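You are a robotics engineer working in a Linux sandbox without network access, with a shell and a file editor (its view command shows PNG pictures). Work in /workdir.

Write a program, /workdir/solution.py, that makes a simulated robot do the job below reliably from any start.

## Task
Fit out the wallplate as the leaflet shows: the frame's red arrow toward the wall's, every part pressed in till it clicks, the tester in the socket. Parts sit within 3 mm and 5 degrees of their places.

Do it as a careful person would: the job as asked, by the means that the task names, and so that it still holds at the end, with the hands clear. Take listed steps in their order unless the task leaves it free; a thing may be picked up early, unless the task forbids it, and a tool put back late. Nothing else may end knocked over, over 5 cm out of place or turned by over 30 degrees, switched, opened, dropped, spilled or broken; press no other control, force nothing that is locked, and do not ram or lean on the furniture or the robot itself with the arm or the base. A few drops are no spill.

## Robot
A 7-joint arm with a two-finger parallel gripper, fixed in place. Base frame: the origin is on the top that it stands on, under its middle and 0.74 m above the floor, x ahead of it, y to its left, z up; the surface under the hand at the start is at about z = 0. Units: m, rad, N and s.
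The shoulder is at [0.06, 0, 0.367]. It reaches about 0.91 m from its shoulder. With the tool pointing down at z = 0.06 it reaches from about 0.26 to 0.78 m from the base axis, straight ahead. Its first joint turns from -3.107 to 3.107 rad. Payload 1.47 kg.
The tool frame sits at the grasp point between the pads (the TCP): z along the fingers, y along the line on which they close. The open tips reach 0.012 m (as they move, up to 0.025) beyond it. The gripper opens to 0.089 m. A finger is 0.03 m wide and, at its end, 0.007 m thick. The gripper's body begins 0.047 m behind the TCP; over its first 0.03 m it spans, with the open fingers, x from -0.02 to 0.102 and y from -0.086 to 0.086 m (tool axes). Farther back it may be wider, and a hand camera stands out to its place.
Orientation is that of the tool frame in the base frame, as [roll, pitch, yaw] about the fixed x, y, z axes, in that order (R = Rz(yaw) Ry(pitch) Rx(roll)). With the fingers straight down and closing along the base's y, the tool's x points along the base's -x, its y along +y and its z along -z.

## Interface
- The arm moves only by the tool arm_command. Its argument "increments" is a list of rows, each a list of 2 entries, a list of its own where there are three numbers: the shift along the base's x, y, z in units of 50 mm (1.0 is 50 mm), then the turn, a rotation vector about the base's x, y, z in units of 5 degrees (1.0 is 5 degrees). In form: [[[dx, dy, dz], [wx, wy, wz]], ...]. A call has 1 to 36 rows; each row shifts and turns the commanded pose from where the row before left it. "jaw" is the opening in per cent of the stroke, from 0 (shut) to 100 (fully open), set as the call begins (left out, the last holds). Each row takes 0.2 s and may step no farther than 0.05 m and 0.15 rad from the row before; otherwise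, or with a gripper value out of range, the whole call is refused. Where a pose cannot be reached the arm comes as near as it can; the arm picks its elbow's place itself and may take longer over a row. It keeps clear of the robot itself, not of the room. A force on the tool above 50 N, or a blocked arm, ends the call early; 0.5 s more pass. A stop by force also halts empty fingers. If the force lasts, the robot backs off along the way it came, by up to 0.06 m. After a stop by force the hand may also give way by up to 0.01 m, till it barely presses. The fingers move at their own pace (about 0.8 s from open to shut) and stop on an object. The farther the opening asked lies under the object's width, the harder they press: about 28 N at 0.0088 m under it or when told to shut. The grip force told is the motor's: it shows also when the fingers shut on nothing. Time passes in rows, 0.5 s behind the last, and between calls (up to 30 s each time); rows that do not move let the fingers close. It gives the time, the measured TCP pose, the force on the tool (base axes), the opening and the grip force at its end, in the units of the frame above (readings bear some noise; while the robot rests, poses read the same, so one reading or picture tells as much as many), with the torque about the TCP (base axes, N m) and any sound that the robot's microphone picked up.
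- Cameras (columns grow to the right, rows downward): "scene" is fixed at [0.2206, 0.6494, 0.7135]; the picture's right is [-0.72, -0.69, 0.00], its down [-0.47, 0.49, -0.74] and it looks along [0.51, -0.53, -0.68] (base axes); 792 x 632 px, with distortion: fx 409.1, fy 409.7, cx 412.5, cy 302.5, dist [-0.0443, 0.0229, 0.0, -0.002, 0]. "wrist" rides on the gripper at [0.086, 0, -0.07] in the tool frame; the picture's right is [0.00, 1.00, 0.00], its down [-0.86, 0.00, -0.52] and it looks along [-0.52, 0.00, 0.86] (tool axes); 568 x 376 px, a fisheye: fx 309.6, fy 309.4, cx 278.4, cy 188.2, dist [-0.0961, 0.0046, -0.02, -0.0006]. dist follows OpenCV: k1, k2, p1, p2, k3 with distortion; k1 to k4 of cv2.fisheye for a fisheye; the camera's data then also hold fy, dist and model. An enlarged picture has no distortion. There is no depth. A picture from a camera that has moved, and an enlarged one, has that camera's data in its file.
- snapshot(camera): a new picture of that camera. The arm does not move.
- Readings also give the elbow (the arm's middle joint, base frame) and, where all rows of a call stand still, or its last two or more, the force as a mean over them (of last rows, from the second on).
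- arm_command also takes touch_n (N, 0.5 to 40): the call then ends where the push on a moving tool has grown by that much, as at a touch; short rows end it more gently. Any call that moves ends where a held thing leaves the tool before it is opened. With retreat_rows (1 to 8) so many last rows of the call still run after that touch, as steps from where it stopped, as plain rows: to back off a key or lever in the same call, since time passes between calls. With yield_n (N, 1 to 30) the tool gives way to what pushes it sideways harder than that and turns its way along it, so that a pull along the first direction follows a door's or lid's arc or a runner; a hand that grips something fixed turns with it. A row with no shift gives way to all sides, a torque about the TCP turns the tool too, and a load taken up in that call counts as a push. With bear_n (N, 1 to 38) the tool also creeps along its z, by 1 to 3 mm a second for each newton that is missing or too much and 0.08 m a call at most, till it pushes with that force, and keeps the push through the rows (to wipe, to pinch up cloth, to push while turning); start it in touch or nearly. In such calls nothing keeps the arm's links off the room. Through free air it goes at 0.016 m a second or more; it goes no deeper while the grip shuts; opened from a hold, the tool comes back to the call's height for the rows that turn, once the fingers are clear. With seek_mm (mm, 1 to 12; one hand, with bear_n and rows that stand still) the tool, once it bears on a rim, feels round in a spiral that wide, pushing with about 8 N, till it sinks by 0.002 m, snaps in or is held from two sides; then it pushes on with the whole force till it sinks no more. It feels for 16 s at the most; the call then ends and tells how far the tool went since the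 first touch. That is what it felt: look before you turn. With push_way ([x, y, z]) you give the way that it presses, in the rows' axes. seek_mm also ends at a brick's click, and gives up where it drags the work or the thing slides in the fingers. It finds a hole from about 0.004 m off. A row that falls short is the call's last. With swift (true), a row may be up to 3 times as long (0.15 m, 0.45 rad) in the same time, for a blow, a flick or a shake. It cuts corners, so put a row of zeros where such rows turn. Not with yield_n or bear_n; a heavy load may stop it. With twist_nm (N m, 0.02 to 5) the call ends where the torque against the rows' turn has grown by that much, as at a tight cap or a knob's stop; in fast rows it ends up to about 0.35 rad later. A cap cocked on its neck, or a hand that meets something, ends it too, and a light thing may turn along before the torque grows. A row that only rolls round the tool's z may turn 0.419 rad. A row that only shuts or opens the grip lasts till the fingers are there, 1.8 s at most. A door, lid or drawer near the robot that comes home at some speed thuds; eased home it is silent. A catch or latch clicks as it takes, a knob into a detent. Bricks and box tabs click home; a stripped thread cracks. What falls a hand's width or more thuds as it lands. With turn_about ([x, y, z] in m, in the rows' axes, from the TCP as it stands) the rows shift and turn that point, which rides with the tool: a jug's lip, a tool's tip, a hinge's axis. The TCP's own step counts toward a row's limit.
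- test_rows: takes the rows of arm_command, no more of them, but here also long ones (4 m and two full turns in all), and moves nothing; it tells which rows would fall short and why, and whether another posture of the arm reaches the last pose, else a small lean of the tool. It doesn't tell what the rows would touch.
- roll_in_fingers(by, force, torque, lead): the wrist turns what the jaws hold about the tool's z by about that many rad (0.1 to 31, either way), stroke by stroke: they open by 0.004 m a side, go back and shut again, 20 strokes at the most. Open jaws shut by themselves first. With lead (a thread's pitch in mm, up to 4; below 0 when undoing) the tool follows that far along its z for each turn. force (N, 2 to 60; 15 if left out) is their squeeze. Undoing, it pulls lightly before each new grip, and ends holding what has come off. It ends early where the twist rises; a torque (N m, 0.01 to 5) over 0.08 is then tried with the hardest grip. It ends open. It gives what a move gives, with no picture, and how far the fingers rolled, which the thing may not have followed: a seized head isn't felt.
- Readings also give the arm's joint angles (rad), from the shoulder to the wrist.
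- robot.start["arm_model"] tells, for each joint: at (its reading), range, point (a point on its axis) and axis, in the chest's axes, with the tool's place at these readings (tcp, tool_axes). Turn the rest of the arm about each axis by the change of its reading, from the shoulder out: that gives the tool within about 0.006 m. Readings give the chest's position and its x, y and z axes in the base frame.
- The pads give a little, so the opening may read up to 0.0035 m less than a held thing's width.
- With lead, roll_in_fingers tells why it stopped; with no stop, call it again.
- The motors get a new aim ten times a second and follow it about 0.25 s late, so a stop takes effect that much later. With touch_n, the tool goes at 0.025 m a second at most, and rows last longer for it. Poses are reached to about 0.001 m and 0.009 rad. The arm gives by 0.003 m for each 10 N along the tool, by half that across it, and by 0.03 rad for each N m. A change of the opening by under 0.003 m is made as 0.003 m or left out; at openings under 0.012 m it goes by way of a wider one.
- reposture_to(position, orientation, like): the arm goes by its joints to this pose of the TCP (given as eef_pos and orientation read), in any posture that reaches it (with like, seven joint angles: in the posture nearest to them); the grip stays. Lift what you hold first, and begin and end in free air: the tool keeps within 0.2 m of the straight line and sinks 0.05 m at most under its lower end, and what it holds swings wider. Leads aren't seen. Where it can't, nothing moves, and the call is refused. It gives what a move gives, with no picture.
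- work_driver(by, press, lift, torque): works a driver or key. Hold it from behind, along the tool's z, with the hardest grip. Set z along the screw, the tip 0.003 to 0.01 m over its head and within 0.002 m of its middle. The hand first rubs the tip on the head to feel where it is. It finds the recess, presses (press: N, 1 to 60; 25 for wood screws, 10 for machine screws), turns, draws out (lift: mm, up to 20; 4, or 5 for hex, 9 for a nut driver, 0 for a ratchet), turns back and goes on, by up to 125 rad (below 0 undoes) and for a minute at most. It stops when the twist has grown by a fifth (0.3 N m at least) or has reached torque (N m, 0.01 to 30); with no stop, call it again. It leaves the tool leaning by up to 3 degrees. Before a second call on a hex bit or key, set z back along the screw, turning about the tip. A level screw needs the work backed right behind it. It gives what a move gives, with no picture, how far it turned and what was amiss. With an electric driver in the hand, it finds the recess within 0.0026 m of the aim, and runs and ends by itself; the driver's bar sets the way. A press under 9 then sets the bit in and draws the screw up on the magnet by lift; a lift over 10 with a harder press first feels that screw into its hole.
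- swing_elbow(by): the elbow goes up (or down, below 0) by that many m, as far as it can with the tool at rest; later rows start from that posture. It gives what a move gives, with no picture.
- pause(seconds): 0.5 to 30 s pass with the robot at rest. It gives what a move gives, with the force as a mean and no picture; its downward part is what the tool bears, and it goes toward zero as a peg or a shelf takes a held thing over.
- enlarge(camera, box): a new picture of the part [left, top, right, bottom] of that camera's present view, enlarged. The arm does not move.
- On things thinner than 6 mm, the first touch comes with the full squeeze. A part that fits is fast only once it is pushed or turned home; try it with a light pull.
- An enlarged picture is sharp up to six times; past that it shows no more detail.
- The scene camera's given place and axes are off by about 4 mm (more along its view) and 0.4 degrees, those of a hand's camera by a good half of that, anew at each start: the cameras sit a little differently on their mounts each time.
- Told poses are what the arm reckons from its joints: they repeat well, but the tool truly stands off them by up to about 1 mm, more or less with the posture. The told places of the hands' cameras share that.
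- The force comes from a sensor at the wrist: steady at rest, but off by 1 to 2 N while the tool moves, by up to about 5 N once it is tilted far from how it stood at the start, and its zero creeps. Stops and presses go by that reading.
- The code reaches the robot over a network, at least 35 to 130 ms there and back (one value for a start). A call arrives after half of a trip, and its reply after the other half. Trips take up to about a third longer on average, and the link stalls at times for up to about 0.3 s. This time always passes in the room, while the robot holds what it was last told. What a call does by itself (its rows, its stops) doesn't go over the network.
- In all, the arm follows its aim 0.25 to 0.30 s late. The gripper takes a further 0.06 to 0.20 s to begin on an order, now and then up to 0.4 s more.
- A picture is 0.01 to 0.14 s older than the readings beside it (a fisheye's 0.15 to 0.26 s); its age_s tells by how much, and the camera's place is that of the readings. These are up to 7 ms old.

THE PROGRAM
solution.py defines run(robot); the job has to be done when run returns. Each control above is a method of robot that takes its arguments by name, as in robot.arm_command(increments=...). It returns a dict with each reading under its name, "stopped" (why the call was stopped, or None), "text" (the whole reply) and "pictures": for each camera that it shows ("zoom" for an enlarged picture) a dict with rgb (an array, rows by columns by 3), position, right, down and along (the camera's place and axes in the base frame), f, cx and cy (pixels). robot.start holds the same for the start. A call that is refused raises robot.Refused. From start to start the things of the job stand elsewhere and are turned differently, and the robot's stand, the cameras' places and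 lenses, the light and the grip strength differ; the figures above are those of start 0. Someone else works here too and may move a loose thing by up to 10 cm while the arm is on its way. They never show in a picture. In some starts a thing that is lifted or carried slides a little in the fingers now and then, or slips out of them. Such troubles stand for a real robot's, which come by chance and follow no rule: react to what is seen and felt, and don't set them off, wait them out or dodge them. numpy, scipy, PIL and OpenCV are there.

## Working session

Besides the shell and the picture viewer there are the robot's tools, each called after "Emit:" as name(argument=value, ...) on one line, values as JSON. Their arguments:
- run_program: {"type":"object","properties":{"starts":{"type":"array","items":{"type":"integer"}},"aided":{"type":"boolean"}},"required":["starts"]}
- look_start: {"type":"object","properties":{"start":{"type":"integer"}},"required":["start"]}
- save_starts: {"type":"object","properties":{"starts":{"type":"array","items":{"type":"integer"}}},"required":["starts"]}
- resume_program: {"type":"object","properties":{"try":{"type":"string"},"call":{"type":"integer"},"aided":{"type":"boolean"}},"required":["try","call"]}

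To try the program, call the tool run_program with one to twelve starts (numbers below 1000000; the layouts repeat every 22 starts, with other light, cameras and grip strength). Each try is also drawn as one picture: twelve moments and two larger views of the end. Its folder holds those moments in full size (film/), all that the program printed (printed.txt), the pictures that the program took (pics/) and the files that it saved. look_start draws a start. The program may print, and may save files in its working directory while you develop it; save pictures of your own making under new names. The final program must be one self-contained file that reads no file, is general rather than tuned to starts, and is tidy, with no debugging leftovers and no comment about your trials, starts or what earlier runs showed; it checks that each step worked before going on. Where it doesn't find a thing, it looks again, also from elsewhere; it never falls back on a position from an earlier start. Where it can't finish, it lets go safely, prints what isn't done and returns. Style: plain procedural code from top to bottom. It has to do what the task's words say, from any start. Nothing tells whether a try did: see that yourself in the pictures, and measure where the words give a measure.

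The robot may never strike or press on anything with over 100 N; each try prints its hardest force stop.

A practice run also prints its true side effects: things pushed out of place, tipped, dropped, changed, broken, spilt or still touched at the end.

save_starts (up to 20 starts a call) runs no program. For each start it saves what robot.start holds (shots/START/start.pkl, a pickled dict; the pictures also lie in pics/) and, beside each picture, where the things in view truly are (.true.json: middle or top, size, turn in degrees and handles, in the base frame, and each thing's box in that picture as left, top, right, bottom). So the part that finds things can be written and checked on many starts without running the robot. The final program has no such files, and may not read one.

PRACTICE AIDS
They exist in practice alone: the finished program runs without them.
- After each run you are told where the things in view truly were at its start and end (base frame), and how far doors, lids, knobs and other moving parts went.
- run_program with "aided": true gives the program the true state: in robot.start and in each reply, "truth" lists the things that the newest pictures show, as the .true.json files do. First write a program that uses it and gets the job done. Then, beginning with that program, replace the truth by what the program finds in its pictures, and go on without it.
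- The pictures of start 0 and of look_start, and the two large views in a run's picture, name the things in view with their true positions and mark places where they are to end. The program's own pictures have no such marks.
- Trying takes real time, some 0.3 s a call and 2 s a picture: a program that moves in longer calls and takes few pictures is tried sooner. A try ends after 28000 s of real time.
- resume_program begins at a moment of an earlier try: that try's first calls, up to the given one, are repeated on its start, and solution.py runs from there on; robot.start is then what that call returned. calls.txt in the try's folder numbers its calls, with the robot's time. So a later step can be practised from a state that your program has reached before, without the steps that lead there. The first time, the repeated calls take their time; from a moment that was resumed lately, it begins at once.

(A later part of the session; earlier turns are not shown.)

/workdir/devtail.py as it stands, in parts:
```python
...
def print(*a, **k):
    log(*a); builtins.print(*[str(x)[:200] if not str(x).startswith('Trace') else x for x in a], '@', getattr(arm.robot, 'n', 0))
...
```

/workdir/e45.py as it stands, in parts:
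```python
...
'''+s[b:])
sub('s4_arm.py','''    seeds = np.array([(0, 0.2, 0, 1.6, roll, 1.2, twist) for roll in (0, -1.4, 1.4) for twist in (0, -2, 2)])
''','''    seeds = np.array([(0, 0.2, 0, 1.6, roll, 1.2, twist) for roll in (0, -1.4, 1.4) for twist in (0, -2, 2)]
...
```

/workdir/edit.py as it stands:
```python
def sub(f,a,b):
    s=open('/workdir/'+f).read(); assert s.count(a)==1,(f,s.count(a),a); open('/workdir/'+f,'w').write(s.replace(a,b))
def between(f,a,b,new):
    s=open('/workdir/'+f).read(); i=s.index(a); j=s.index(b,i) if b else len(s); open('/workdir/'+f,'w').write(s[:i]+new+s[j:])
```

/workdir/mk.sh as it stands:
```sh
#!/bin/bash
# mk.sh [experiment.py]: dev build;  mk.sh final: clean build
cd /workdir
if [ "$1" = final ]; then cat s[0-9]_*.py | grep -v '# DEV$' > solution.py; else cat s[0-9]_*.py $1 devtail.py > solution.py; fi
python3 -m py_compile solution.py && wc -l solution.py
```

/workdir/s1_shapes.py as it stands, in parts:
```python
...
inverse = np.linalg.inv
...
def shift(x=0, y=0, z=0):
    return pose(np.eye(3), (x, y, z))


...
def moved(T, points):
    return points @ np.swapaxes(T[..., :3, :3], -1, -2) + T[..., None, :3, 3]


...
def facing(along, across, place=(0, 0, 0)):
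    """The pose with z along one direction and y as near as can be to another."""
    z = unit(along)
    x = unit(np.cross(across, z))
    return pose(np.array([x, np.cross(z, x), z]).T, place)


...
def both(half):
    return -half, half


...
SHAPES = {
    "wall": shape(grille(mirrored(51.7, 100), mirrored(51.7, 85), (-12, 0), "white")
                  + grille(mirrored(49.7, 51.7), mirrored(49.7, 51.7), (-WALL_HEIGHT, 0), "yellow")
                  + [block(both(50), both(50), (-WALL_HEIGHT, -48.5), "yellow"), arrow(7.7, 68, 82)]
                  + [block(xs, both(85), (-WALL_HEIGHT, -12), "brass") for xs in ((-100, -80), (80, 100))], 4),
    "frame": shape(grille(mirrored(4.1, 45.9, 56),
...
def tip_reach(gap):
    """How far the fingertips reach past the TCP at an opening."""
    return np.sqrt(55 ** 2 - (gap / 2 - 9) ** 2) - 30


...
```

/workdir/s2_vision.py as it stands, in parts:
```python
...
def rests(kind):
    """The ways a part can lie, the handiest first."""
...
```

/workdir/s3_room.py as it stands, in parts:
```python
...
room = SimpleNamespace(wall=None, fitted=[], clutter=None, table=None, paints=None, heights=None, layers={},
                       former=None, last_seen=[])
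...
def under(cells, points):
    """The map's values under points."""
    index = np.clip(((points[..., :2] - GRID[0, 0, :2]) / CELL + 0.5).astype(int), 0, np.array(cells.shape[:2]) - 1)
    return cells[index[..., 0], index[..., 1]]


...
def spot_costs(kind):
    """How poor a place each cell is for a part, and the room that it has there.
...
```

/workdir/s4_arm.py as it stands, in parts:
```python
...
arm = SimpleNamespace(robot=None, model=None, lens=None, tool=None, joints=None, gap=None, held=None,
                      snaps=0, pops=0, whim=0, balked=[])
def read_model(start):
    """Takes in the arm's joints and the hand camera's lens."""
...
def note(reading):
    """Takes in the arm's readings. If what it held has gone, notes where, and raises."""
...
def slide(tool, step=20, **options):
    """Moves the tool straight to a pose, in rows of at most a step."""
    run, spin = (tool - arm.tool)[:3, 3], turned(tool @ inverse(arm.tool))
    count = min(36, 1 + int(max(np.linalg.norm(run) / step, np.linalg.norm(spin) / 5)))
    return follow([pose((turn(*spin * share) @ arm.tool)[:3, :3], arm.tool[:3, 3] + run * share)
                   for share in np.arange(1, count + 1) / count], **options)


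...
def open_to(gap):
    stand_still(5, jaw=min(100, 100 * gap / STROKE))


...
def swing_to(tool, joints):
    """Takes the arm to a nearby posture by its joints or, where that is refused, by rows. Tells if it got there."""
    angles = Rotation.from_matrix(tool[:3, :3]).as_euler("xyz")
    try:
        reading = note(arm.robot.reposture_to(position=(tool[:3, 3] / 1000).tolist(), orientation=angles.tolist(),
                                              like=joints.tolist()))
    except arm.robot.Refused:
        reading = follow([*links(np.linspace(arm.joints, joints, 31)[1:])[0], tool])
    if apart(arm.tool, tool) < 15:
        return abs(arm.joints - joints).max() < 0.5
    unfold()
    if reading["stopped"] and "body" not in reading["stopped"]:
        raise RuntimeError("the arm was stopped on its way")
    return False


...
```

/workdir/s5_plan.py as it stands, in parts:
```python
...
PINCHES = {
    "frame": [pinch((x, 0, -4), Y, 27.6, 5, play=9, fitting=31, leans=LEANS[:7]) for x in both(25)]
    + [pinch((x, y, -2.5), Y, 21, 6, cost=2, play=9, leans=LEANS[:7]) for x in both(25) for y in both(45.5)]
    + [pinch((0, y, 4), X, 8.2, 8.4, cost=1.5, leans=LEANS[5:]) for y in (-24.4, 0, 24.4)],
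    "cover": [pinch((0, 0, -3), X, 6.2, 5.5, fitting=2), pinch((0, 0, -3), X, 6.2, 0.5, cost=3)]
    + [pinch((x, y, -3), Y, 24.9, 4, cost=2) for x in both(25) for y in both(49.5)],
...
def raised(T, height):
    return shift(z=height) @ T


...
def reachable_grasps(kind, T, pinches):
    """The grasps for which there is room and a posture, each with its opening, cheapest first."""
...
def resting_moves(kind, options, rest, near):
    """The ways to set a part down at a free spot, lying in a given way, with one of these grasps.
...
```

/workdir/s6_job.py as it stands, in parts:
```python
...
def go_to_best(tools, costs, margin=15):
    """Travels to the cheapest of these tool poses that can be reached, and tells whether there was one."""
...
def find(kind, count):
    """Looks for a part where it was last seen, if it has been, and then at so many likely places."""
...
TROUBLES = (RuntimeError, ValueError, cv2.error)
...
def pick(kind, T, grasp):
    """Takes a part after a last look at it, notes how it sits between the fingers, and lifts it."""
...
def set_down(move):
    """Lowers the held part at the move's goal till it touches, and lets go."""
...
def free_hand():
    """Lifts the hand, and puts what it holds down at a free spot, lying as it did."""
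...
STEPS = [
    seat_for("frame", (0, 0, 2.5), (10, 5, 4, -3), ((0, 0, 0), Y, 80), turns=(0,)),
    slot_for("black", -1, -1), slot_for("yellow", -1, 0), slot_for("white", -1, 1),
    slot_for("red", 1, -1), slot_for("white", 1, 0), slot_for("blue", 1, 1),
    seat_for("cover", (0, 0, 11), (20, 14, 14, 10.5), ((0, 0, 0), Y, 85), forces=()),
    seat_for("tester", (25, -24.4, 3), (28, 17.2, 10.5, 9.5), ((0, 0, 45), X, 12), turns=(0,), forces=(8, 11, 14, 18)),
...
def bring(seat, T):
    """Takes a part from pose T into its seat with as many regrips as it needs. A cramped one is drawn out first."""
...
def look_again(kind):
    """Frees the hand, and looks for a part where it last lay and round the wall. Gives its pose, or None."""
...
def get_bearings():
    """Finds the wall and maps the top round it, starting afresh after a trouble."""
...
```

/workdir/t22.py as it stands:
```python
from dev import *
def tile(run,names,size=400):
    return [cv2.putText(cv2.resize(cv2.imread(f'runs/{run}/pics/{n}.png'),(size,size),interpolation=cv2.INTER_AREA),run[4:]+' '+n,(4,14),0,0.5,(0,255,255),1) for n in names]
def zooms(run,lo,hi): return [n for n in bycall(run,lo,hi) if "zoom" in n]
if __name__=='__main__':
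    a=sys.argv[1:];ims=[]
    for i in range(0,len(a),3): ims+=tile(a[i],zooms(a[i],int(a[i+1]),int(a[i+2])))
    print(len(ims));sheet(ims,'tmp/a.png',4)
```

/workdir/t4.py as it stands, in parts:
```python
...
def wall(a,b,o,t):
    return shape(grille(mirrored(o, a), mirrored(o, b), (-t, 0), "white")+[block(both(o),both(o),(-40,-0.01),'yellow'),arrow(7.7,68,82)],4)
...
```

```bash
cd /workdir && python - <<'E'
from edit import sub
sub('s4_arm.py','''    """Takes the arm to a nearby posture by its joints or, where that is refused, by rows. Tells if it got there."""
''','''    """Takes the arm to a nearby posture by its joints or, where that is refused, by rows. Tells if it got there.

    With the upper arm upright, the first and third joints turn about one axis and may share their turn otherwise.
    """
''')
sub('s4_arm.py','''        return abs(arm.joints - joints).max() < 0.5
''','''        return abs(arm.joints - joints).max() < (0.9 if abs(joints[1]) < 0.1 else 0.5)
''')
E
cat x9.py; cat > x18.py <<'E'


def experiment(robot):
    global free_spots, insert
    read_model(robot.start); note(robot.start); get_bearings()
    rng = np.random.default_rng(int(abs(room.wall[0, 3]) * 7))
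    seat = STEPS[rng.integers(1, 7)]; kind = seat.kind; body = SHAPES[kind]
    room.former, room.last_seen = room.paints.copy(), []
    T = find(kind, 6)
    room.former = room.paints.copy()
    space = spot_costs(kind)[1]
    spots = [(x, moved(room.wall, np.array([(x, -150., 0)]))[0] * (1, 1, 0)) for x in (-35, -15, 0, 15, 35)]
    x, spot = max(spots, key=lambda s: under(space, s[1]))
    print("shove", kind, x, under(space, spot))
    real = free_spots; free_spots = lambda kind, near: [(spot, 0)]
    options = reachable_grasps(kind, T, PINCHES[kind])
    moves = [m for r in rests(kind) if moved(r, body.corners)[:, 2].max() < 30 for m in resting_moves(kind, options, r, spot)]
    free_spots = real
    moves = sorted(moves, key=lambda m: m.cost)[:12]
    move = moves[rng.integers(len(moves))]
    pick(kind, T, move.grasp); set_down(move)
    open_to(0)
    depth = (inverse(room.wall) @ move.goal @ np.c_[body.corners, np.ones(len(body.corners))].T)[1]
    exposure = max(np.ptp(depth) - 31, rng.uniform(15, 26))
    tools = np.array([room.wall @ facing(-Z, sign * X, (x, depth.min() - 24, 8 - room.wall[2, 3])) @ shift(z=-tip_reach(0) - 110) for sign in both(1)])
    if not go_to_best(tools, (0, 0), 2.5): return print("no push")
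    slide(raised(arm.tool, -110), step=5, touch_n=4)
    slide(shift(*room.wall[:3, 1] * (-85 - exposure - 15.5 - (depth.min() - 24))) @ arm.tool, step=3, touch_n=5)
    print("exposure", round(exposure), (inverse(room.wall) @ arm.tool)[:3, 3].round(1))
    slide(shift(*room.wall[:3, 1] * -8) @ arm.tool); slide(raised(arm.tool, 110))
    room.last_seen = [spot]
    def insert(move, seat):
        print("GOT IT"); free_hand(); raise KeyError("done")
    for attempt in range(1, 5):
        arm.whim = np.clip(attempt - 1, 0, 3) / 2
        try:
            T = look_again(kind)
            bring(seat, find(kind, 6 + 2 * attempt) if T is None else T)
        except TROUBLES as t: print(t)
        except KeyError: return
E
./mk.sh x18.py
```

```text
DROPS = {}
def which_start():
    import pickle, glob
    mine = np.array(arm.robot.start['pictures']['scene']['position'])
    for f in glob.glob('/workdir/shots/*/start.pkl'):
        if np.allclose(pickle.load(open(f, 'rb'))['pictures']['scene']['position'], mine): return int(f.split('/')[-2])
    return -1
def hook(name, seat):
    if not DROPS:
        n = which_start(); rng = np.random.default_rng(100 + n + SALT); DROPS['n'] = n
        for k in rng.permutation(10)[:4 * (n in DROP_STARTS)]:
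            DROPS[int(k)] = (rng.normal(size=2) * rng.choice([1, 10, 25]), rng.choice([0, 15, 40]))
    k = len(room.fitted)
    if k in DROPS:
        (x, y), z = DROPS.pop(k)
        slide(shift(0, 0, z + 5) @ arm.tool); slide(shift(x, y, 0) @ arm.tool)
        w = arm.held.width; arm.held = None; open_to(w + 6)
        tr = [t for t in arm.robot.snapshot(camera='wrist')['truth'] if seat.kind in t['name']]
        log('  DROP', round(x), round(y), z, [(t.get('middle')) for t in tr])
        raise RuntimeError('dev drop')
DROP_STARTS, SALT = (2, 4, 5, 9, 10, 19), 0
1951 solution.py
```

Emit:
run_program(starts=[0,1,2,4,5,6,7,8])

```text
start 0: the program ran to its end; ended at 94 s after 76 calls; force stops 0; side effects: wp aerial is still touched; picture: runs/044_start0/film.png
truly, at the start (base frame, m): grey support frame middle [0.365, 0.366, 0.006], turned 55.0 degrees; white switch module middle [0.636, 0.323, 0.011], turned 151.0 degrees; white switch module middle [0.276, 0.04, 0.011], turned -78.0 degrees; blue dimmer module middle [0.567, 0.091, 0.012], turned -8.0 degrees; yellow bell push module middle [0.678, 0.219, 0.011], turned 82.0 degrees; black aerial module middle [0.539, 0.566, 0.012], turned -22.0 degrees; red socket module middle [0.328, 0.244, 0.011], turned 116.0 degrees; white cover plate middle [0.384, -0.144, 0.006], turned -81.0 degrees; white dimmer knob middle [0.376, 0.048, 0.008], turned 77.0 degrees; orange socket tester middle [0.277, 0.179, 0.011], turned -176.0 degrees; leaflet middle [0.709, -0.02, 0.133], turned -137.0 degrees; blue adaptor middle [0.255, -0.184, 0.021], turned -135.0 degrees; pressure gauge middle [0.202, -0.117, 0.023], turned -135.0 degrees; long brown pipe middle [0.202, -0.237, 0.043],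 turned -135.0 degrees; short brown pipe middle [0.149, -0.184, 0.026], turned -135.0 degrees
truly, at the end (base frame, m): grey support frame middle [0.365, 0.366, 0.006], turned 55.0 degrees; white switch module middle [0.636, 0.323, 0.011], turned 151.0 degrees; white switch module middle [0.276, 0.04, 0.011], turned -78.0 degrees; blue dimmer module middle [0.567, 0.091, 0.012], turned -8.0 degrees; yellow bell push module middle [0.678, 0.219, 0.011], turned 82.0 degrees; black aerial module middle [0.538, 0.567, 0.033], turned -23.0 degrees; red socket module middle [0.328, 0.244, 0.011], turned 116.0 degrees; orange socket tester middle [0.277, 0.179, 0.011], turned -176.0 degrees
shove black 35 -6.65792 @ 65
Traceback (most recent call last):
  File "solution.py", line 1949, in run
    try: (experiment if 'experiment' in globals() else real_run)(robot)
         ~~~~~~~~~~~~~~~~~~~~~~~~~~~~~~~~~~~~~~~~~~~~~~~~~~~~~~~^^^^^^^
  File "solution.py", line 1887, in experiment
    pick(kind, T, move.grasp); set_down(move)
                               ~~~~~~~~^^^^^^
  File "solution.py", line 1613, in set_down
    travel(move.run[0], move.joints)
    ~~~~~~^^^^^^^^^^^^^^^^^^^^^^^^^^
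  File "solution.py", line 1023, in travel
    raise RuntimeError("the arm found no way to its aim")
RuntimeError: the arm found no way to its aim
 @ 76
END call 76 t 94 cpu 11 @ 76

start 1: the program ran to its end; ended at 440 s after 300 calls; force stops 0; side effects: none; picture: runs/044_start1/film.png
truly, at the start (base frame, m): grey support frame middle [0.723, 0.287, 0.006], turned -140.0 degrees; white switch module middle [0.497, 0.341, 0.011], turned 164.0 degrees; white switch module middle [0.385, 0.199, 0.011], turned -57.0 degrees; blue dimmer module middle [0.281, 0.219, 0.012], turned 117.0 degrees; yellow bell push module middle [0.655, 0.388, 0.011], turned 62.0 degrees; black aerial module middle [0.423, 0.26, 0.012], turned -6.0 degrees; red socket module middle [0.52, 0.514, 0.011], turned 96.0 degrees; white cover plate middle [0.463, -0.02, 0.006], turned -7.0 degrees; white dimmer knob middle [0.288, -0.026, 0.008], turned 3.0 degrees; orange socket tester middle [0.664, 0.119, 0.011], turned 116.0 degrees
truly, at the end (base frame, m): grey support frame middle [0.723, 0.287, 0.006], turned -140.0 degrees; white switch module middle [0.497, 0.341, 0.011], turned 164.0 degrees; white switch module middle [0.385, 0.199, 0.011], turned -57.0 degrees; blue dimmer module middle [0.527, 0.257, 0.012], turned -30.0 degrees; yellow bell push module middle [0.655, 0.388, 0.011], turned 62.0 degrees; black aerial module middle [0.423, 0.26, 0.012], turned -6.0 degrees; red socket module middle [0.52, 0.514, 0.011], turned 96.0 degrees; white cover plate middle [0.463, -0.02, 0.006], turned -7.0 degrees; white dimmer knob middle [0.288, -0.026, 0.008], turned 3.0 degrees; orange socket tester middle [0.664, 0.119, 0.011], turned 116.0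 degrees; leaflet middle [0.73, -0.064, 0.133], turned -138.0 degrees
shove blue -15 6.4779634 @ 66
exposure 18 [ -15.4 -117.5  -20.8] @ 97
there is no way to take the blue part @ 159
there is no way to take the blue part @ 221
there is no way to take the blue part @ 261
there is no way to take the blue part @ 300
END call 300 t 440 cpu 100 @ 300

start 2: the program ran to its end; ended at 484 s after 337 calls; force stops 0; side effects: none; picture: runs/044_start2/film.png
truly, at the start (base frame, m): grey support frame middle [0.62, 0.236, 0.006], turned -12.0 degrees; white switch module middle [0.288, 0.211, 0.011], turned 81.0 degrees; white switch module middle [0.248, 0.255, 0.011], turned 49.0 degrees; blue dimmer module middle [0.368, -0.045, 0.012], turned 27.0 degrees; yellow bell push module middle [0.518, 0.387, 0.011], turned 101.0 degrees; black aerial module middle [0.529, 0.035, 0.012], turned -105.0 degrees; red socket module middle [0.333, 0.348, 0.011], turned -138.0 degrees; white cover plate middle [0.303, -0.149, 0.006], turned 48.0 degrees; white dimmer knob middle [0.206, 0.109, 0.008], turned 27.0 degrees; orange socket tester middle [0.258, -0.016, 0.011], turned -173.0 degrees; leaflet middle [0.644, -0.079, 0.133], turned -132.0 degrees
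truly, at the end (base frame, m): grey support frame middle [0.62, 0.236, 0.006], turned -12.0 degrees; white switch module middle [0.288, 0.211, 0.011], turned 81.0 degrees; white switch module middle [0.248, 0.255, 0.011], turned 49.0 degrees; blue dimmer module middle [0.436, 0.331, 0.021], turned 121.0 degrees; yellow bell push module middle [0.518, 0.387, 0.011], turned 101.0 degrees; black aerial module middle [0.529, 0.035, 0.012], turned -105.0 degrees; red socket module middle [0.333, 0.348, 0.011], turned -138.0 degrees; white cover plate middle [0.303, -0.149, 0.006], turned 48.0 degrees; white dimmer knob middle [0.206, 0.109, 0.008], turned 27.0 degrees; orange socket tester middle [0.258, -0.016, 0.011], turned -173.0 degrees
shove blue -35 10.477963 @ 65
exposure 19 [ -34.2 -119.5  -21.1] @ 104
the fingers did not close on the blue part as they should @ 242
GOT IT @ 322
END call 337 t 484 cpu 69 @ 337

start 4: the program ran to its end; ended at 99 s after 74 calls; force stops 0; side effects: wp socket is still touched; picture: runs/044_start4/film.png
truly, at the start (base frame, m): grey support frame middle [0.69, 0.291, 0.006], turned -127.0 degrees; white switch module middle [0.645, 0.087, 0.011], turned 177.0 degrees; white switch module middle [0.389, -0.072, 0.011], turned 85.0 degrees; blue dimmer module middle [0.456, -0.032, 0.012], turned -84.0 degrees; yellow bell push module middle [0.818, 0.312, 0.011], turned 54.0 degrees; black aerial module middle [0.584, 0.444, 0.012], turned 114.0 degrees; red socket module middle [0.493, 0.362, 0.011], turned -27.0 degrees; white cover plate middle [0.387, 0.314, 0.006], turned -37.0 degrees; white dimmer knob middle [0.416, 0.025, 0.008], turned 22.0 degrees; orange socket tester middle [0.32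, 0.137, 0.011], turned 22.0 degrees; blue adaptor middle [0.29, -0.219, 0.021], turned -135.0 degrees; pressure gauge middle [0.237, -0.152, 0.023], turned -135.0 degrees; long brown pipe middle [0.237, -0.272, 0.043], turned -135.0 degrees; leaflet middle [0.751, -0.048, 0.133], turned -135.0 degrees; short brown pipe middle [0.184, -0.219, 0.026], turned -135.0 degrees; white test cap middle [0.163, -0.099, 0.013], turned -135.0 degrees
truly, at the end (base frame, m): grey support frame middle [0.69, 0.291, 0.006], turned -127.0 degrees; white switch module middle [0.645, 0.087, 0.011], turned 177.0 degrees; white switch module middle [0.389, -0.072, 0.011], turned 85.0 degrees; blue dimmer module middle [0.456, -0.032, 0.012], turned -84.0 degrees; black aerial module middle [0.584, 0.444, 0.012], turned 114.0 degrees; red socket module middle [0.494, 0.361, 0.039], turned -27.0 degrees; white cover plate middle [0.387, 0.314, 0.006], turned -37.0 degrees; white dimmer knob middle [0.416, 0.025, 0.008], turned 22.0 degrees; orange socket tester middle [0.32, 0.137, 0.011], turned 22.0 degrees
shove red -35 -23.017443 @ 65
Traceback (most recent call last):
  File "solution.py", line 1949, in run
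    try: (experiment if 'experiment' in globals() else real_run)(robot)
         ~~~~~~~~~~~~~~~~~~~~~~~~~~~~~~~~~~~~~~~~~~~~~~~~~~~~~~~^^^^^^^
  File "solution.py", line 1887, in experiment
    pick(kind, T, move.grasp); set_down(move)
                               ~~~~~~~~^^^^^^
  File "solution.py", line 1613, in set_down
    travel(move.run[0], move.joints)
    ~~~~~~^^^^^^^^^^^^^^^^^^^^^^^^^^
  File "solution.py", line 1023, in travel
    raise RuntimeError("the arm found no way to its aim")
RuntimeError: the arm found no way to its aim
 @ 74
END call 74 t 99 cpu 11 @ 74

start 5: the program ran to its end; ended at 676 s after 453 calls; force stops 0; side effects: none; picture: runs/044_start5/film.png
truly, at the start (base frame, m): grey support frame middle [0.694, 0.255, 0.006], turned -54.0 degrees; white switch module middle [0.6, 0.37, 0.011], turned 167.0 degrees; white switch module middle [0.419, 0.237, 0.011], turned -13.0 degrees; blue dimmer module middle [0.192, 0.18, 0.012], turned -5.0 degrees; yellow bell push module middle [0.519, 0.255, 0.011], turned 141.0 degrees; black aerial module middle [0.483, 0.432, 0.012], turned -166.0 degrees; red socket module middle [0.557, 0.496, 0.011], turned -83.0 degrees; white cover plate middle [0.387, -0.107, 0.006], turned -41.0 degrees; white dimmer knob middle [0.607, 0.015, 0.008], turned 97.0 degrees; orange socket tester middle [0.314, -0.018, 0.011], turned -16.0 degrees
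truly, at the end (base frame, m): grey support frame middle [0.694, 0.255, 0.006], turned -54.0 degrees; white switch module middle [0.6, 0.37, 0.011], turned 167.0 degrees; white switch module middle [0.418, 0.237, 0.011], turned -14.0 degrees; blue dimmer module middle [0.44, 0.338, 0.021], turned 120.0 degrees; yellow bell push module middle [0.519, 0.255, 0.011], turned 141.0 degrees; black aerial module middle [0.483, 0.432, 0.012], turned -166.0 degrees; red socket module middle [0.557, 0.496, 0.011], turned -83.0 degrees; white cover plate middle [0.387, -0.107, 0.006], turned -41.0 degrees; orange socket tester middle [0.314, -0.018, 0.011], turned -16.0 degrees
shove blue 35 17.516708 @ 71
exposure 21 [  34.7 -119.7  -20.9] @ 105
the blue part was not found @ 282
GOT IT @ 441
END call 453 t 676 cpu 115 @ 453

start 6: the program ran to its end; ended at 498 s after 356 calls; force stops 0; side effects: none; picture: runs/044_start6/film.png
truly, at the start (base frame, m): grey support frame middle [0.684, 0.371, 0.006], turned 144.0 degrees; white switch module middle [0.648, 0.056, 0.011], turned -6.0 degrees; white switch module middle [0.231, -0.011, 0.011], turned 122.0 degrees; blue dimmer module middle [0.383, 0.232, 0.012], turned -75.0 degrees; yellow bell push module middle [0.824, 0.273, 0.011], turned -71.0 degrees; black aerial module middle [0.477, 0.361, 0.012], turned -85.0 degrees; red socket module middle [0.583, 0.312, 0.011], turned 178.0 degrees; white cover plate middle [0.453, -0.037, 0.006], turned -117.0 degrees; white dimmer knob middle [0.323, -0.08, 0.008], turned -53.0 degrees; orange socket tester middle [0.316, 0.065, 0.011], turned 176.0 degrees; leaflet middle [0.734, -0.061, 0.133], turned -136.0 degrees; pressure gauge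 middle [0.237, -0.152, 0.023], turned -135.0 degrees; blue adaptor middle [0.29, -0.219, 0.021], turned -135.0 degrees; long brown pipe middle [0.237, -0.272, 0.043], turned -135.0 degrees; white test cap middle [0.163, -0.099, 0.013], turned -135.0 degrees; short brown pipe middle [0.184, -0.219, 0.026], turned -135.0 degrees
truly, at the end (base frame, m): grey support frame middle [0.684, 0.371, 0.006], turned 144.0 degrees; white switch module middle [0.501, 0.233, 0.011], turned 2.0 degrees; white switch module middle [0.371, 0.352, 0.015], turned 120.0 degrees; blue dimmer module middle [0.383, 0.232, 0.012], turned -75.0 degrees; yellow bell push module middle [0.824, 0.273, 0.011], turned -71.0 degrees; black aerial module middle [0.477, 0.361, 0.012], turned -85.0 degrees; red socket module middle [0.583, 0.312, 0.011], turned 178.0 degrees; white cover plate middle [0.453, -0.037, 0.006], turned -117.0 degrees; white dimmer knob middle [0.323, -0.08, 0.008], turned -53.0 degrees; orange socket tester middle [0.316, 0.065, 0.011], turned 176.0 degrees
shove white -35 31.658697 @ 68
exposure 21 [ -35.2 -119.9  -20.3] @ 104
the white part is no longer where it was @ 182
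GOT IT @ 342
END call 356 t 498 cpu 64 @ 356

start 7: the program ran to its end; ended at 307 s after 210 calls; force stops 0; side effects: none; picture: runs/044_start7/film.png
truly, at the start (base frame, m): grey support frame middle [0.684, 0.297, 0.006], turned -141.0 degrees; white switch module middle [0.534, 0.557, 0.011], turned -163.0 degrees; white switch module middle [0.287, 0.128, 0.011], turned -98.0 degrees; blue dimmer module middle [0.357, 0.233, 0.012], turned -128.0 degrees; yellow bell push module middle [0.663, 0.43, 0.011], turned 133.0 degrees; black aerial module middle [0.547, 0.442, 0.012], turned -129.0 degrees; red socket module middle [0.651, 0.135, 0.011], turned 0.0 degrees; white cover plate middle [0.409, -0.026, 0.006], turned -110.0 degrees; white dimmer knob middle [0.358, -0.158, 0.008], turned 180.0 degrees; orange socket tester middle [0.421, 0.302, 0.011], turned 127.0 degrees; leaflet middle [0.703, -0.024, 0.133], turned -135.0 degrees
truly, at the end (base frame, m): grey support frame middle [0.684, 0.297, 0.006], turned -141.0 degrees; white switch module middle [0.534, 0.557, 0.011], turned -163.0 degrees; white switch module middle [0.287, 0.128, 0.011], turned -98.0 degrees; blue dimmer module middle [0.304, 0.334, 0.021], turned 61.0 degrees; yellow bell push module middle [0.663, 0.43, 0.011], turned 133.0 degrees; black aerial module middle [0.547, 0.442, 0.012], turned -129.0 degrees; red socket module middle [0.651, 0.135, 0.011], turned 0.0 degrees; white cover plate middle [0.409, -0.026, 0.006], turned -110.0 degrees; orange socket tester middle [0.418, 0.307, 0.011], turned 117.0 degrees; white test cap middle [0.127, -0.064, 0.013], turned -135.0 degrees
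shove blue 35 12.993463 @ 65
exposure 22 [  34.9 -122.4  -21.3] @ 92
GOT IT @ 199
END call 210 t 307 cpu 30 @ 210

start 8: the program ran to its end; ended at 485 s after 333 calls; force stops 0; side effects: none; picture: runs/044_start8/film.png
truly, at the start (base frame, m): grey support frame middle [0.774, 0.251, 0.006], turned -49.0 degrees; white switch module middle [0.742, 0.373, 0.011], turned 167.0 degrees; white switch module middle [0.508, 0.037, 0.011], turned -29.0 degrees; blue dimmer module middle [0.45, 0.317, 0.012], turned -53.0 degrees; yellow bell push module middle [0.644, 0.289, 0.011], turned -52.0 degrees; black aerial module middle [0.641, 0.386, 0.012], turned -60.0 degrees; red socket module middle [0.406, 0.376, 0.011], turned 108.0 degrees; white cover plate middle [0.402, -0.079, 0.006], turned 146.0 degrees; white dimmer knob middle [0.387, 0.094, 0.008], turned -75.0 degrees; orange socket tester middle [0.38, 0.213, 0.011], turned -59.0 degrees; pressure gauge middle [0.272, -0.117, 0.023], turned -135.0 degrees; leaflet middle [0.791, -0.002, 0.133], turned -136.0 degrees; white test cap middle [0.198, -0.064, 0.013], turned -135.0 degrees; blue adaptor middle [0.325, -0.184, 0.021], turned -135.0 degrees
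truly, at the end (base frame, m): grey support frame middle [0.774, 0.251, 0.006], turned -49.0 degrees; white switch module middle [0.742, 0.373, 0.011], turned 167.0 degrees; white switch module middle [0.508, 0.037, 0.011], turned -29.0 degrees; blue dimmer module middle [0.45, 0.317, 0.012], turned -53.0 degrees; yellow bell push module middle [0.32, 0.315, 0.016], turned 59.0 degrees; black aerial module middle [0.641, 0.386, 0.012], turned -60.0 degrees; red socket module middle [0.406, 0.376, 0.011], turned 108.0 degrees; white dimmer knob middle [0.387, 0.094, 0.008], turned -75.0 degrees; orange socket tester middle [0.38, 0.213, 0.011], turned -59.0 degrees; white test cap middle [0.198, -0.064, 0.013], turned -135.0 degrees
shove yellow 35 8.312022 @ 66
exposure 20 [  33.9 -118.7  -20.6] @ 102
the yellow part slipped out of the fingers @ 219
GOT IT @ 322
END call 333 t 485 cpu 52 @ 333
```

```bash
cd /workdir; for s in 1 2 5 6 8; do echo == $s; sed -n '/^exposure/,$p' runs/044_start$s/log.txt | grep -v "identify.* 0\.[01]" | tr -s ' ' | cut -c1-130 | head -48; done
```

```text
== 1
exposure 18 [ -15.4 -117.5 -20.8]
 survey 8
 strange [0.482]
 identify blue blue 0.87 [526.1 256.4 11.8] [ 83. -23. -25.] 1
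 cost None
there is no way to take the blue part
 survey 8
 identify blue blue 0.38 [525.5 256.2 11.8] [ 83. -22. -24.] 1
 identify blue blue 0.24 [525.6 255.8 11.8] [ 83. -24. -26.] 2
 strange [0.544 0.232 0.216 0.197]
 identify blue black 0.25 [423.5 268.2 10.9] [ -14. -155. -29.] 4
 identify blue blue 0.72 [525.3 256.1 11.8] [ 83. -22. -24.] 1
 cost None
there is no way to take the blue part
 survey 8
 identify blue blue 0.38 [525.5 255.7 11.8] [ 83. -24. -26.] 1
 identify blue blue 0.57 [525.9 256.7 11.8] [ 83. -22. -24.] 2
 cost None
there is no way to take the blue part
 survey 8
 identify blue blue 0.7 [525.5 256.1 11.8] [ 83. -23. -25.] 1
 cost None
there is no way to take the blue part
END call 300 t 440 cpu 100
== 2
exposure 19 [ -34.2 -119.5 -21.1]
 survey 8
 strange [0.552 0.321]
 identify blue black 0.28 [538.6 30.1 -4.7] [-103. 134. -32.] 4
 identify blue blue 0.88 [391. 195.8 11.8] [81. 34. 36.] 1
 cost None
 move False 1.9 lean 0 0 gap None [372. 268. 12.]
 down [-0. -0.6 0.3]
 dragged [ 3. -0.7 1. ]
 identify blue blue 0.9 [374.6 267.8 11.8] [81. 33. 36.] 1
 cost 1.3
 move False 1.3 lean 15 15 gap 62.9 [438. 333. 12.]
 last 0.99 [-0.1 0.6 -0. ]
 picked 46.7 of 46.9 [-0.7 -0.3 0.5] bias [-0.4 -0. 0.8] [ 0.1 -0.4 0.2] 0.93
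 hold 0.97 [-0.1 -0.2 0.3] [ 0.1 0.1 -0.1]
 set [-0. 0.4 -0.1]
 identify blue blue 0.89 [439.1 333.7 11.8] [83. 22. 24.] 1
 cost 4.4
 move False 4.4 lean 30 55 gap 62.9 [415. 448. 22.]
 last 0.94 [-0.9 0.6 -0. ]
 picked 46.7 of 46.9 [0.1 0.7 1. ] bias [-1.1 0.2 0.9] [ 0.1 -0.1 0.2] 0.88
 hold 0.99 [0.3 0.3 0.3] [ 0.2 -0.7 -0. ]
 set [0.4 0.1 0.4]
 identify blue blue 0.88 [414.4 448.8 22. ] [ 0. -0. 60.] 1
 cost 0.6
 move True 0.6 lean 0 0 gap 58 [425. 79. 55.]
 last 0.99 [-0.2 -0.3 -0. ]
the fingers did not close on the blue part as they should
 survey 8
 strange [0.522]
 identify blue black 0.23 [535.1 32.8 0.7] [-121. 128. -24.] 4
 identify blue blue 0.9 [484.5 492.2 22. ] [ 0. 0. 61.] 1
 cost 0.7
 move True 0.7 lean 0 0 gap 58 [425. 79. 55.]
 last 0.99 [ 0.7 -0. -0. ]
 picked 42.1 of 42 [0.6 0.3 0.7] bias [-0.9 0.1 1.1] [-0.1 0.8 -0.1] 0.99
GOT IT
 hold 0.98 [-0.1 0.2 0.3] [-0. -0.1 0.1]
 set [ 0. -0.4 -0.5]
END call 337 t 484 cpu 69
== 5
exposure 21 [ 34.7 -119.7 -20.9]
 survey 8
 strange [0.066]
 identify blue white 0.58 [601.2 377.1 11.8] [ 13. 115. 125.] 1
 identify blue white 0.51 [417.7 230.6 11.8] [ 85. -10. -11.] 1
 identify blue white 0.24 [508.9 239.3 11.8] [ 83. -24. -26.] 1
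 identify blue red 0.56 [550.2 495.2 11.8] [ 69. -61. -66.] 1
 strange []
 strange [0.05]
 identify blue blue 0.4 [412.5 145.2 2.7] [ 66. -66. 77.] 4
 strange [0.739]
 identify blue black 0.32 [484.2 428.7 5.7] [-20. 175. -15.] 4
 strange [0.58]
 identify blue white 0.32 [602.5 368.3 2. ] [-167. 22. -20.] 4
the blue part was not found
 survey 8
 strange [0.071 0.071]
 identify blue blue 0.86 [420.5 146.3 11.8] [85. 2. 3.] 1
 cost None
 move False 5.2 lean 42 42 gap None [421. 191. 12.]
 down [ 0.1 0.2 -1.1]
 dragged [ 1. 0.9 -1.2]
 identify blue blue 0.93 [420.8 192.3 11.8] [85. 2. 3.] 1
 cost 13.0
 move False 13.0 lean 55 55 gap 53.9 [442. 337. 12.]
 last 0.89 [-0.2 -0.2 -0. ]
 picked 42.4 of 46.9 [0.1 0.8 1.2] bias [0.1 0.5 2.4] [ 0.9 0. -2.4] 0.95
 set [-0.7 -0.4 0.2]
 identify blue blue 0.9 [441.5 336. 11.8] [76. 47. 50.] 1
 cost 3.7
 move False 3.7 lean 30 55 gap 62.9 [440. 338. 22.]
 last 0.96 [ 0.4 0.2 -0. ]
 picked 46.7 of 46.9 [-0.7 0.4 -0.2] bias [-1.7 -0.1 1.7] [ 0.1 0.3 -0.1] 0.86
 hold 0.98 [0.2 0. 0.3] [-0. -1.1 0.2]
 set [ 0.8 -0. 0.2]
 identify blue blue 0.83 [439.8 337.8 22. ] [ 0. -0. 90.] 1
 cost 0.6
 move True 0.6 lean 0 0 gap 58 [494. 79. 55.]
 last 0.99 [ 0.2 0.2 -0. ]
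 picked 42.1 of 42 [ 0. -0.3 0.2] bias [-1.2 -0.3 1.8] [-0.1 1.1 0.4] 0.99
GOT IT
 hold 0.98 [ 0.2 -0.2 0.1] [ 0. 0.2 -0. ]
 set [-0.6 -0. -0.1]
END call 453 t 676 cpu 115
== 6
exposure 21 [ -35.2 -119.9 -20.3]
 survey 8
 strange [0.474 0.143]
 identify white white 0.94 [237. -7.9 11.8] [49. 87. 95.] 1
 cost 5.6
 move False 5.6 lean 16 16 gap 47.4 [367. 347. 12.]
 last 0.0 [0. 0. 0.]
the white part is no longer where it was
 survey 8
 strange [0.228]
 identify white white 0.32 [426.4 21.2 5.6] [ -21. 2. -116.] 4
 identify white white 0.95 [238.7 92.9 11.8] [ 35. 100. 108.] 1
 cost 5.0
 move False 5.0 lean 16 16 gap 47.4 [367. 345. 12.]
 last 0.98 [ 0.2 0.3 -0. ]
 picked 30.4 of 31.4 [-0.7 -0.3 0.7] bias [-0.4 -1.2 0.7] [ 0.1 -0.2 -0.1] 0.79
 hold 0.96 [-0.1 0.2 -0.3] [0. 0.1 0.3]
 set [ 0.4 -1. -0.2]
 identify white white 0.85 [366.9 343.6 11.8] [ 83. -22. -24.] 1
 cost 2.8
 move False 2.8 lean 45 40 gap 62.9 [370. 352. 22.]
 last 0.99 [-0.3 0.3 -0. ]
 picked 46.7 of 46.9 [ 0.5 -0.1 0.5] bias [ 0.2 -0.3 0.8] [-0.1 0.2 -0.1] 0.94
 hold 0.98 [-1.4 -0.1 0.7] [ 0. 0.9 -0.2]
 set [0.4 0.5 0.5]
 identify white white 0.94 [369.3 354.6 22. ] [-0. -0. 30.] 1
 cost 0.3
 move True 0.3 lean 0 0 gap 58 [513. 131. 55.]
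 last 0.98 [ 0.3 0.2 -0. ]
 picked 42.0 of 42 [-0. 1.1 -0.2] bias [-0.6 -0.4 1.3] [-0.2 1.1 0.5] 0.97
GOT IT
 hold 0.98 [ 0.2 -0.5 0.5] [-0.1 -0.1 -0.1]
 set [ 0.6 0.1 -0.3]
END call 356 t 498 cpu 64
== 8
exposure 20 [ 33.9 -118.7 -20.6]
 survey 8
 strange [0.085]
 identify yellow yellow 0.52 [483.1 214.5 11.8] [49. 88. 95.] 1
 identify yellow yellow 0.6 [483.2 214.5 11.8] [49. 88. 95.] 2
 cost None
 move False 2.9 lean 42 42 gap None [451. 246. 12.]
 down [-0. 1. 0.6]
 dragged [ 2.6 -1.3 -22.5]
 identify yellow yellow 0.93 [478.5 217.7 11.8] [54. 82. 89.] 1
 cost None
 move False 1.4 lean 0 0 gap None [447. 249. 12.]
 down [0.2 0.1 0.9]
 dragged [ 0.2 0.1 -21.6]
 identify yellow yellow 0.91 [474.6 222.5 11.8] [57. 78. 85.] 1
 cost None
 move False 1.0 lean 0 0 gap None [443. 254. 12.]
 down [0.4 0.2 2.4]
 dragged [ 3.7 -2.9 -21.3]
 identify yellow yellow 0.93 [456. 222.2 11.8] [58. 78. 84.] 1
 cost 5.8
 move False 5.8 lean 0 0 gap 64.2 [538. 399. 12.]
 last 0.97 [ 0.3 -0.2 -0. ]
 picked 46.4 of 48.2 [ 0.2 0. -0.2] bias [1.1 0.2 0.2] [ 0. -0.3 -0.4] 0.92
 STOP 219 arm_command stopped in row 2: the held thing left the tool; the commanded pose is now the measured one
 fell from [450. 220. 40.]
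the yellow part slipped out of the fingers
 survey 8
 identify yellow yellow 0.86 [451.3 229.7 11.8] [45. 92. 99.] 1
 cost 3.8
 move False 3.8 lean 16 16 gap 41.9 [323. 320. 12.]
 last 0.96 [-0.6 0.5 -0. ]
 picked 31.9 of 31.9 [-0.2 0. 0.2] bias [-0.5 0.1 0.7] [ 0.1 -1. -0. ] 0.94
 hold 0.88 [-0. -0.4 -0.2] [0. 0.6 0.1]
 set [ 0.9 -0.2 0.3]
 identify yellow yellow 0.92 [323.3 319.6 11.8] [ 28. 106. 114.] 1
 cost 4.1
 move False 4.1 lean 30 55 gap 62.9 [320. 315. 22.]
 last 0.86 [-0.3 0.4 -0. ]
 picked 46.8 of 46.9 [-0.6 0.7 1.1] bias [-1.6 0.4 1.5] [-0.1 -0.8 0. ] 0.92
 hold 0.98 [ 1.1 -0.3 0.5] [-0. 0.5 -0.1]
 set [-0.4 0.1 0.9]
 identify yellow yellow 0.89 [318.3 314.7 22. ] [ 0. 0. 59.] 1
 cost 0.7
 move True 0.7 lean 0 0 gap 58 [583. 201. 55.]
 last 0.99 [ 0.4 0.1 -0. ]
 picked 42.0 of 42 [-0.1 0. 0.5] bias [-1.6 0.4 2. ] [-0.2 1.1 0.3] 0.99
GOT IT
```

```bash
cd /workdir && head -12 runs/044_start1/log.txt | cut -c1-200; python t22.py 044_start1 140 160 044_start1 280 300 044_start8 120 190
```

```text
spot [580.  192.5   0. ] 0.28 160
wall [565.5 184.6  52.6] [   0.04   -0.05 -135.25] 0.58 [-0.8  0.4 -7. ] [ 0.22 -0.08  0.13]
  survey 8
  identify blue blue 0.88 [281.6 220.5  11.8] [52. 85. 91.] 1
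shove blue -15 6.4779634
  last 0.85 [ 0.  -0.3 -0. ]
  picked 46.8 of 46.9 [-0.3  1.2  0.2] bias [-1.8 -0.3  1.4] [-0.2 -0.3 -0.3] 0.98
  hold 0.94 [-0.2  0.3 -0.1] [-0.1  0.1 -0. ]
  set [0.4 0.9 0.3]
exposure 18 [ -15.4 -117.5  -20.8]
  survey 8
  identify blue yellow 0.0 [477.2 330.1  23.2] [ 106.   23. -121.] 1
16
```

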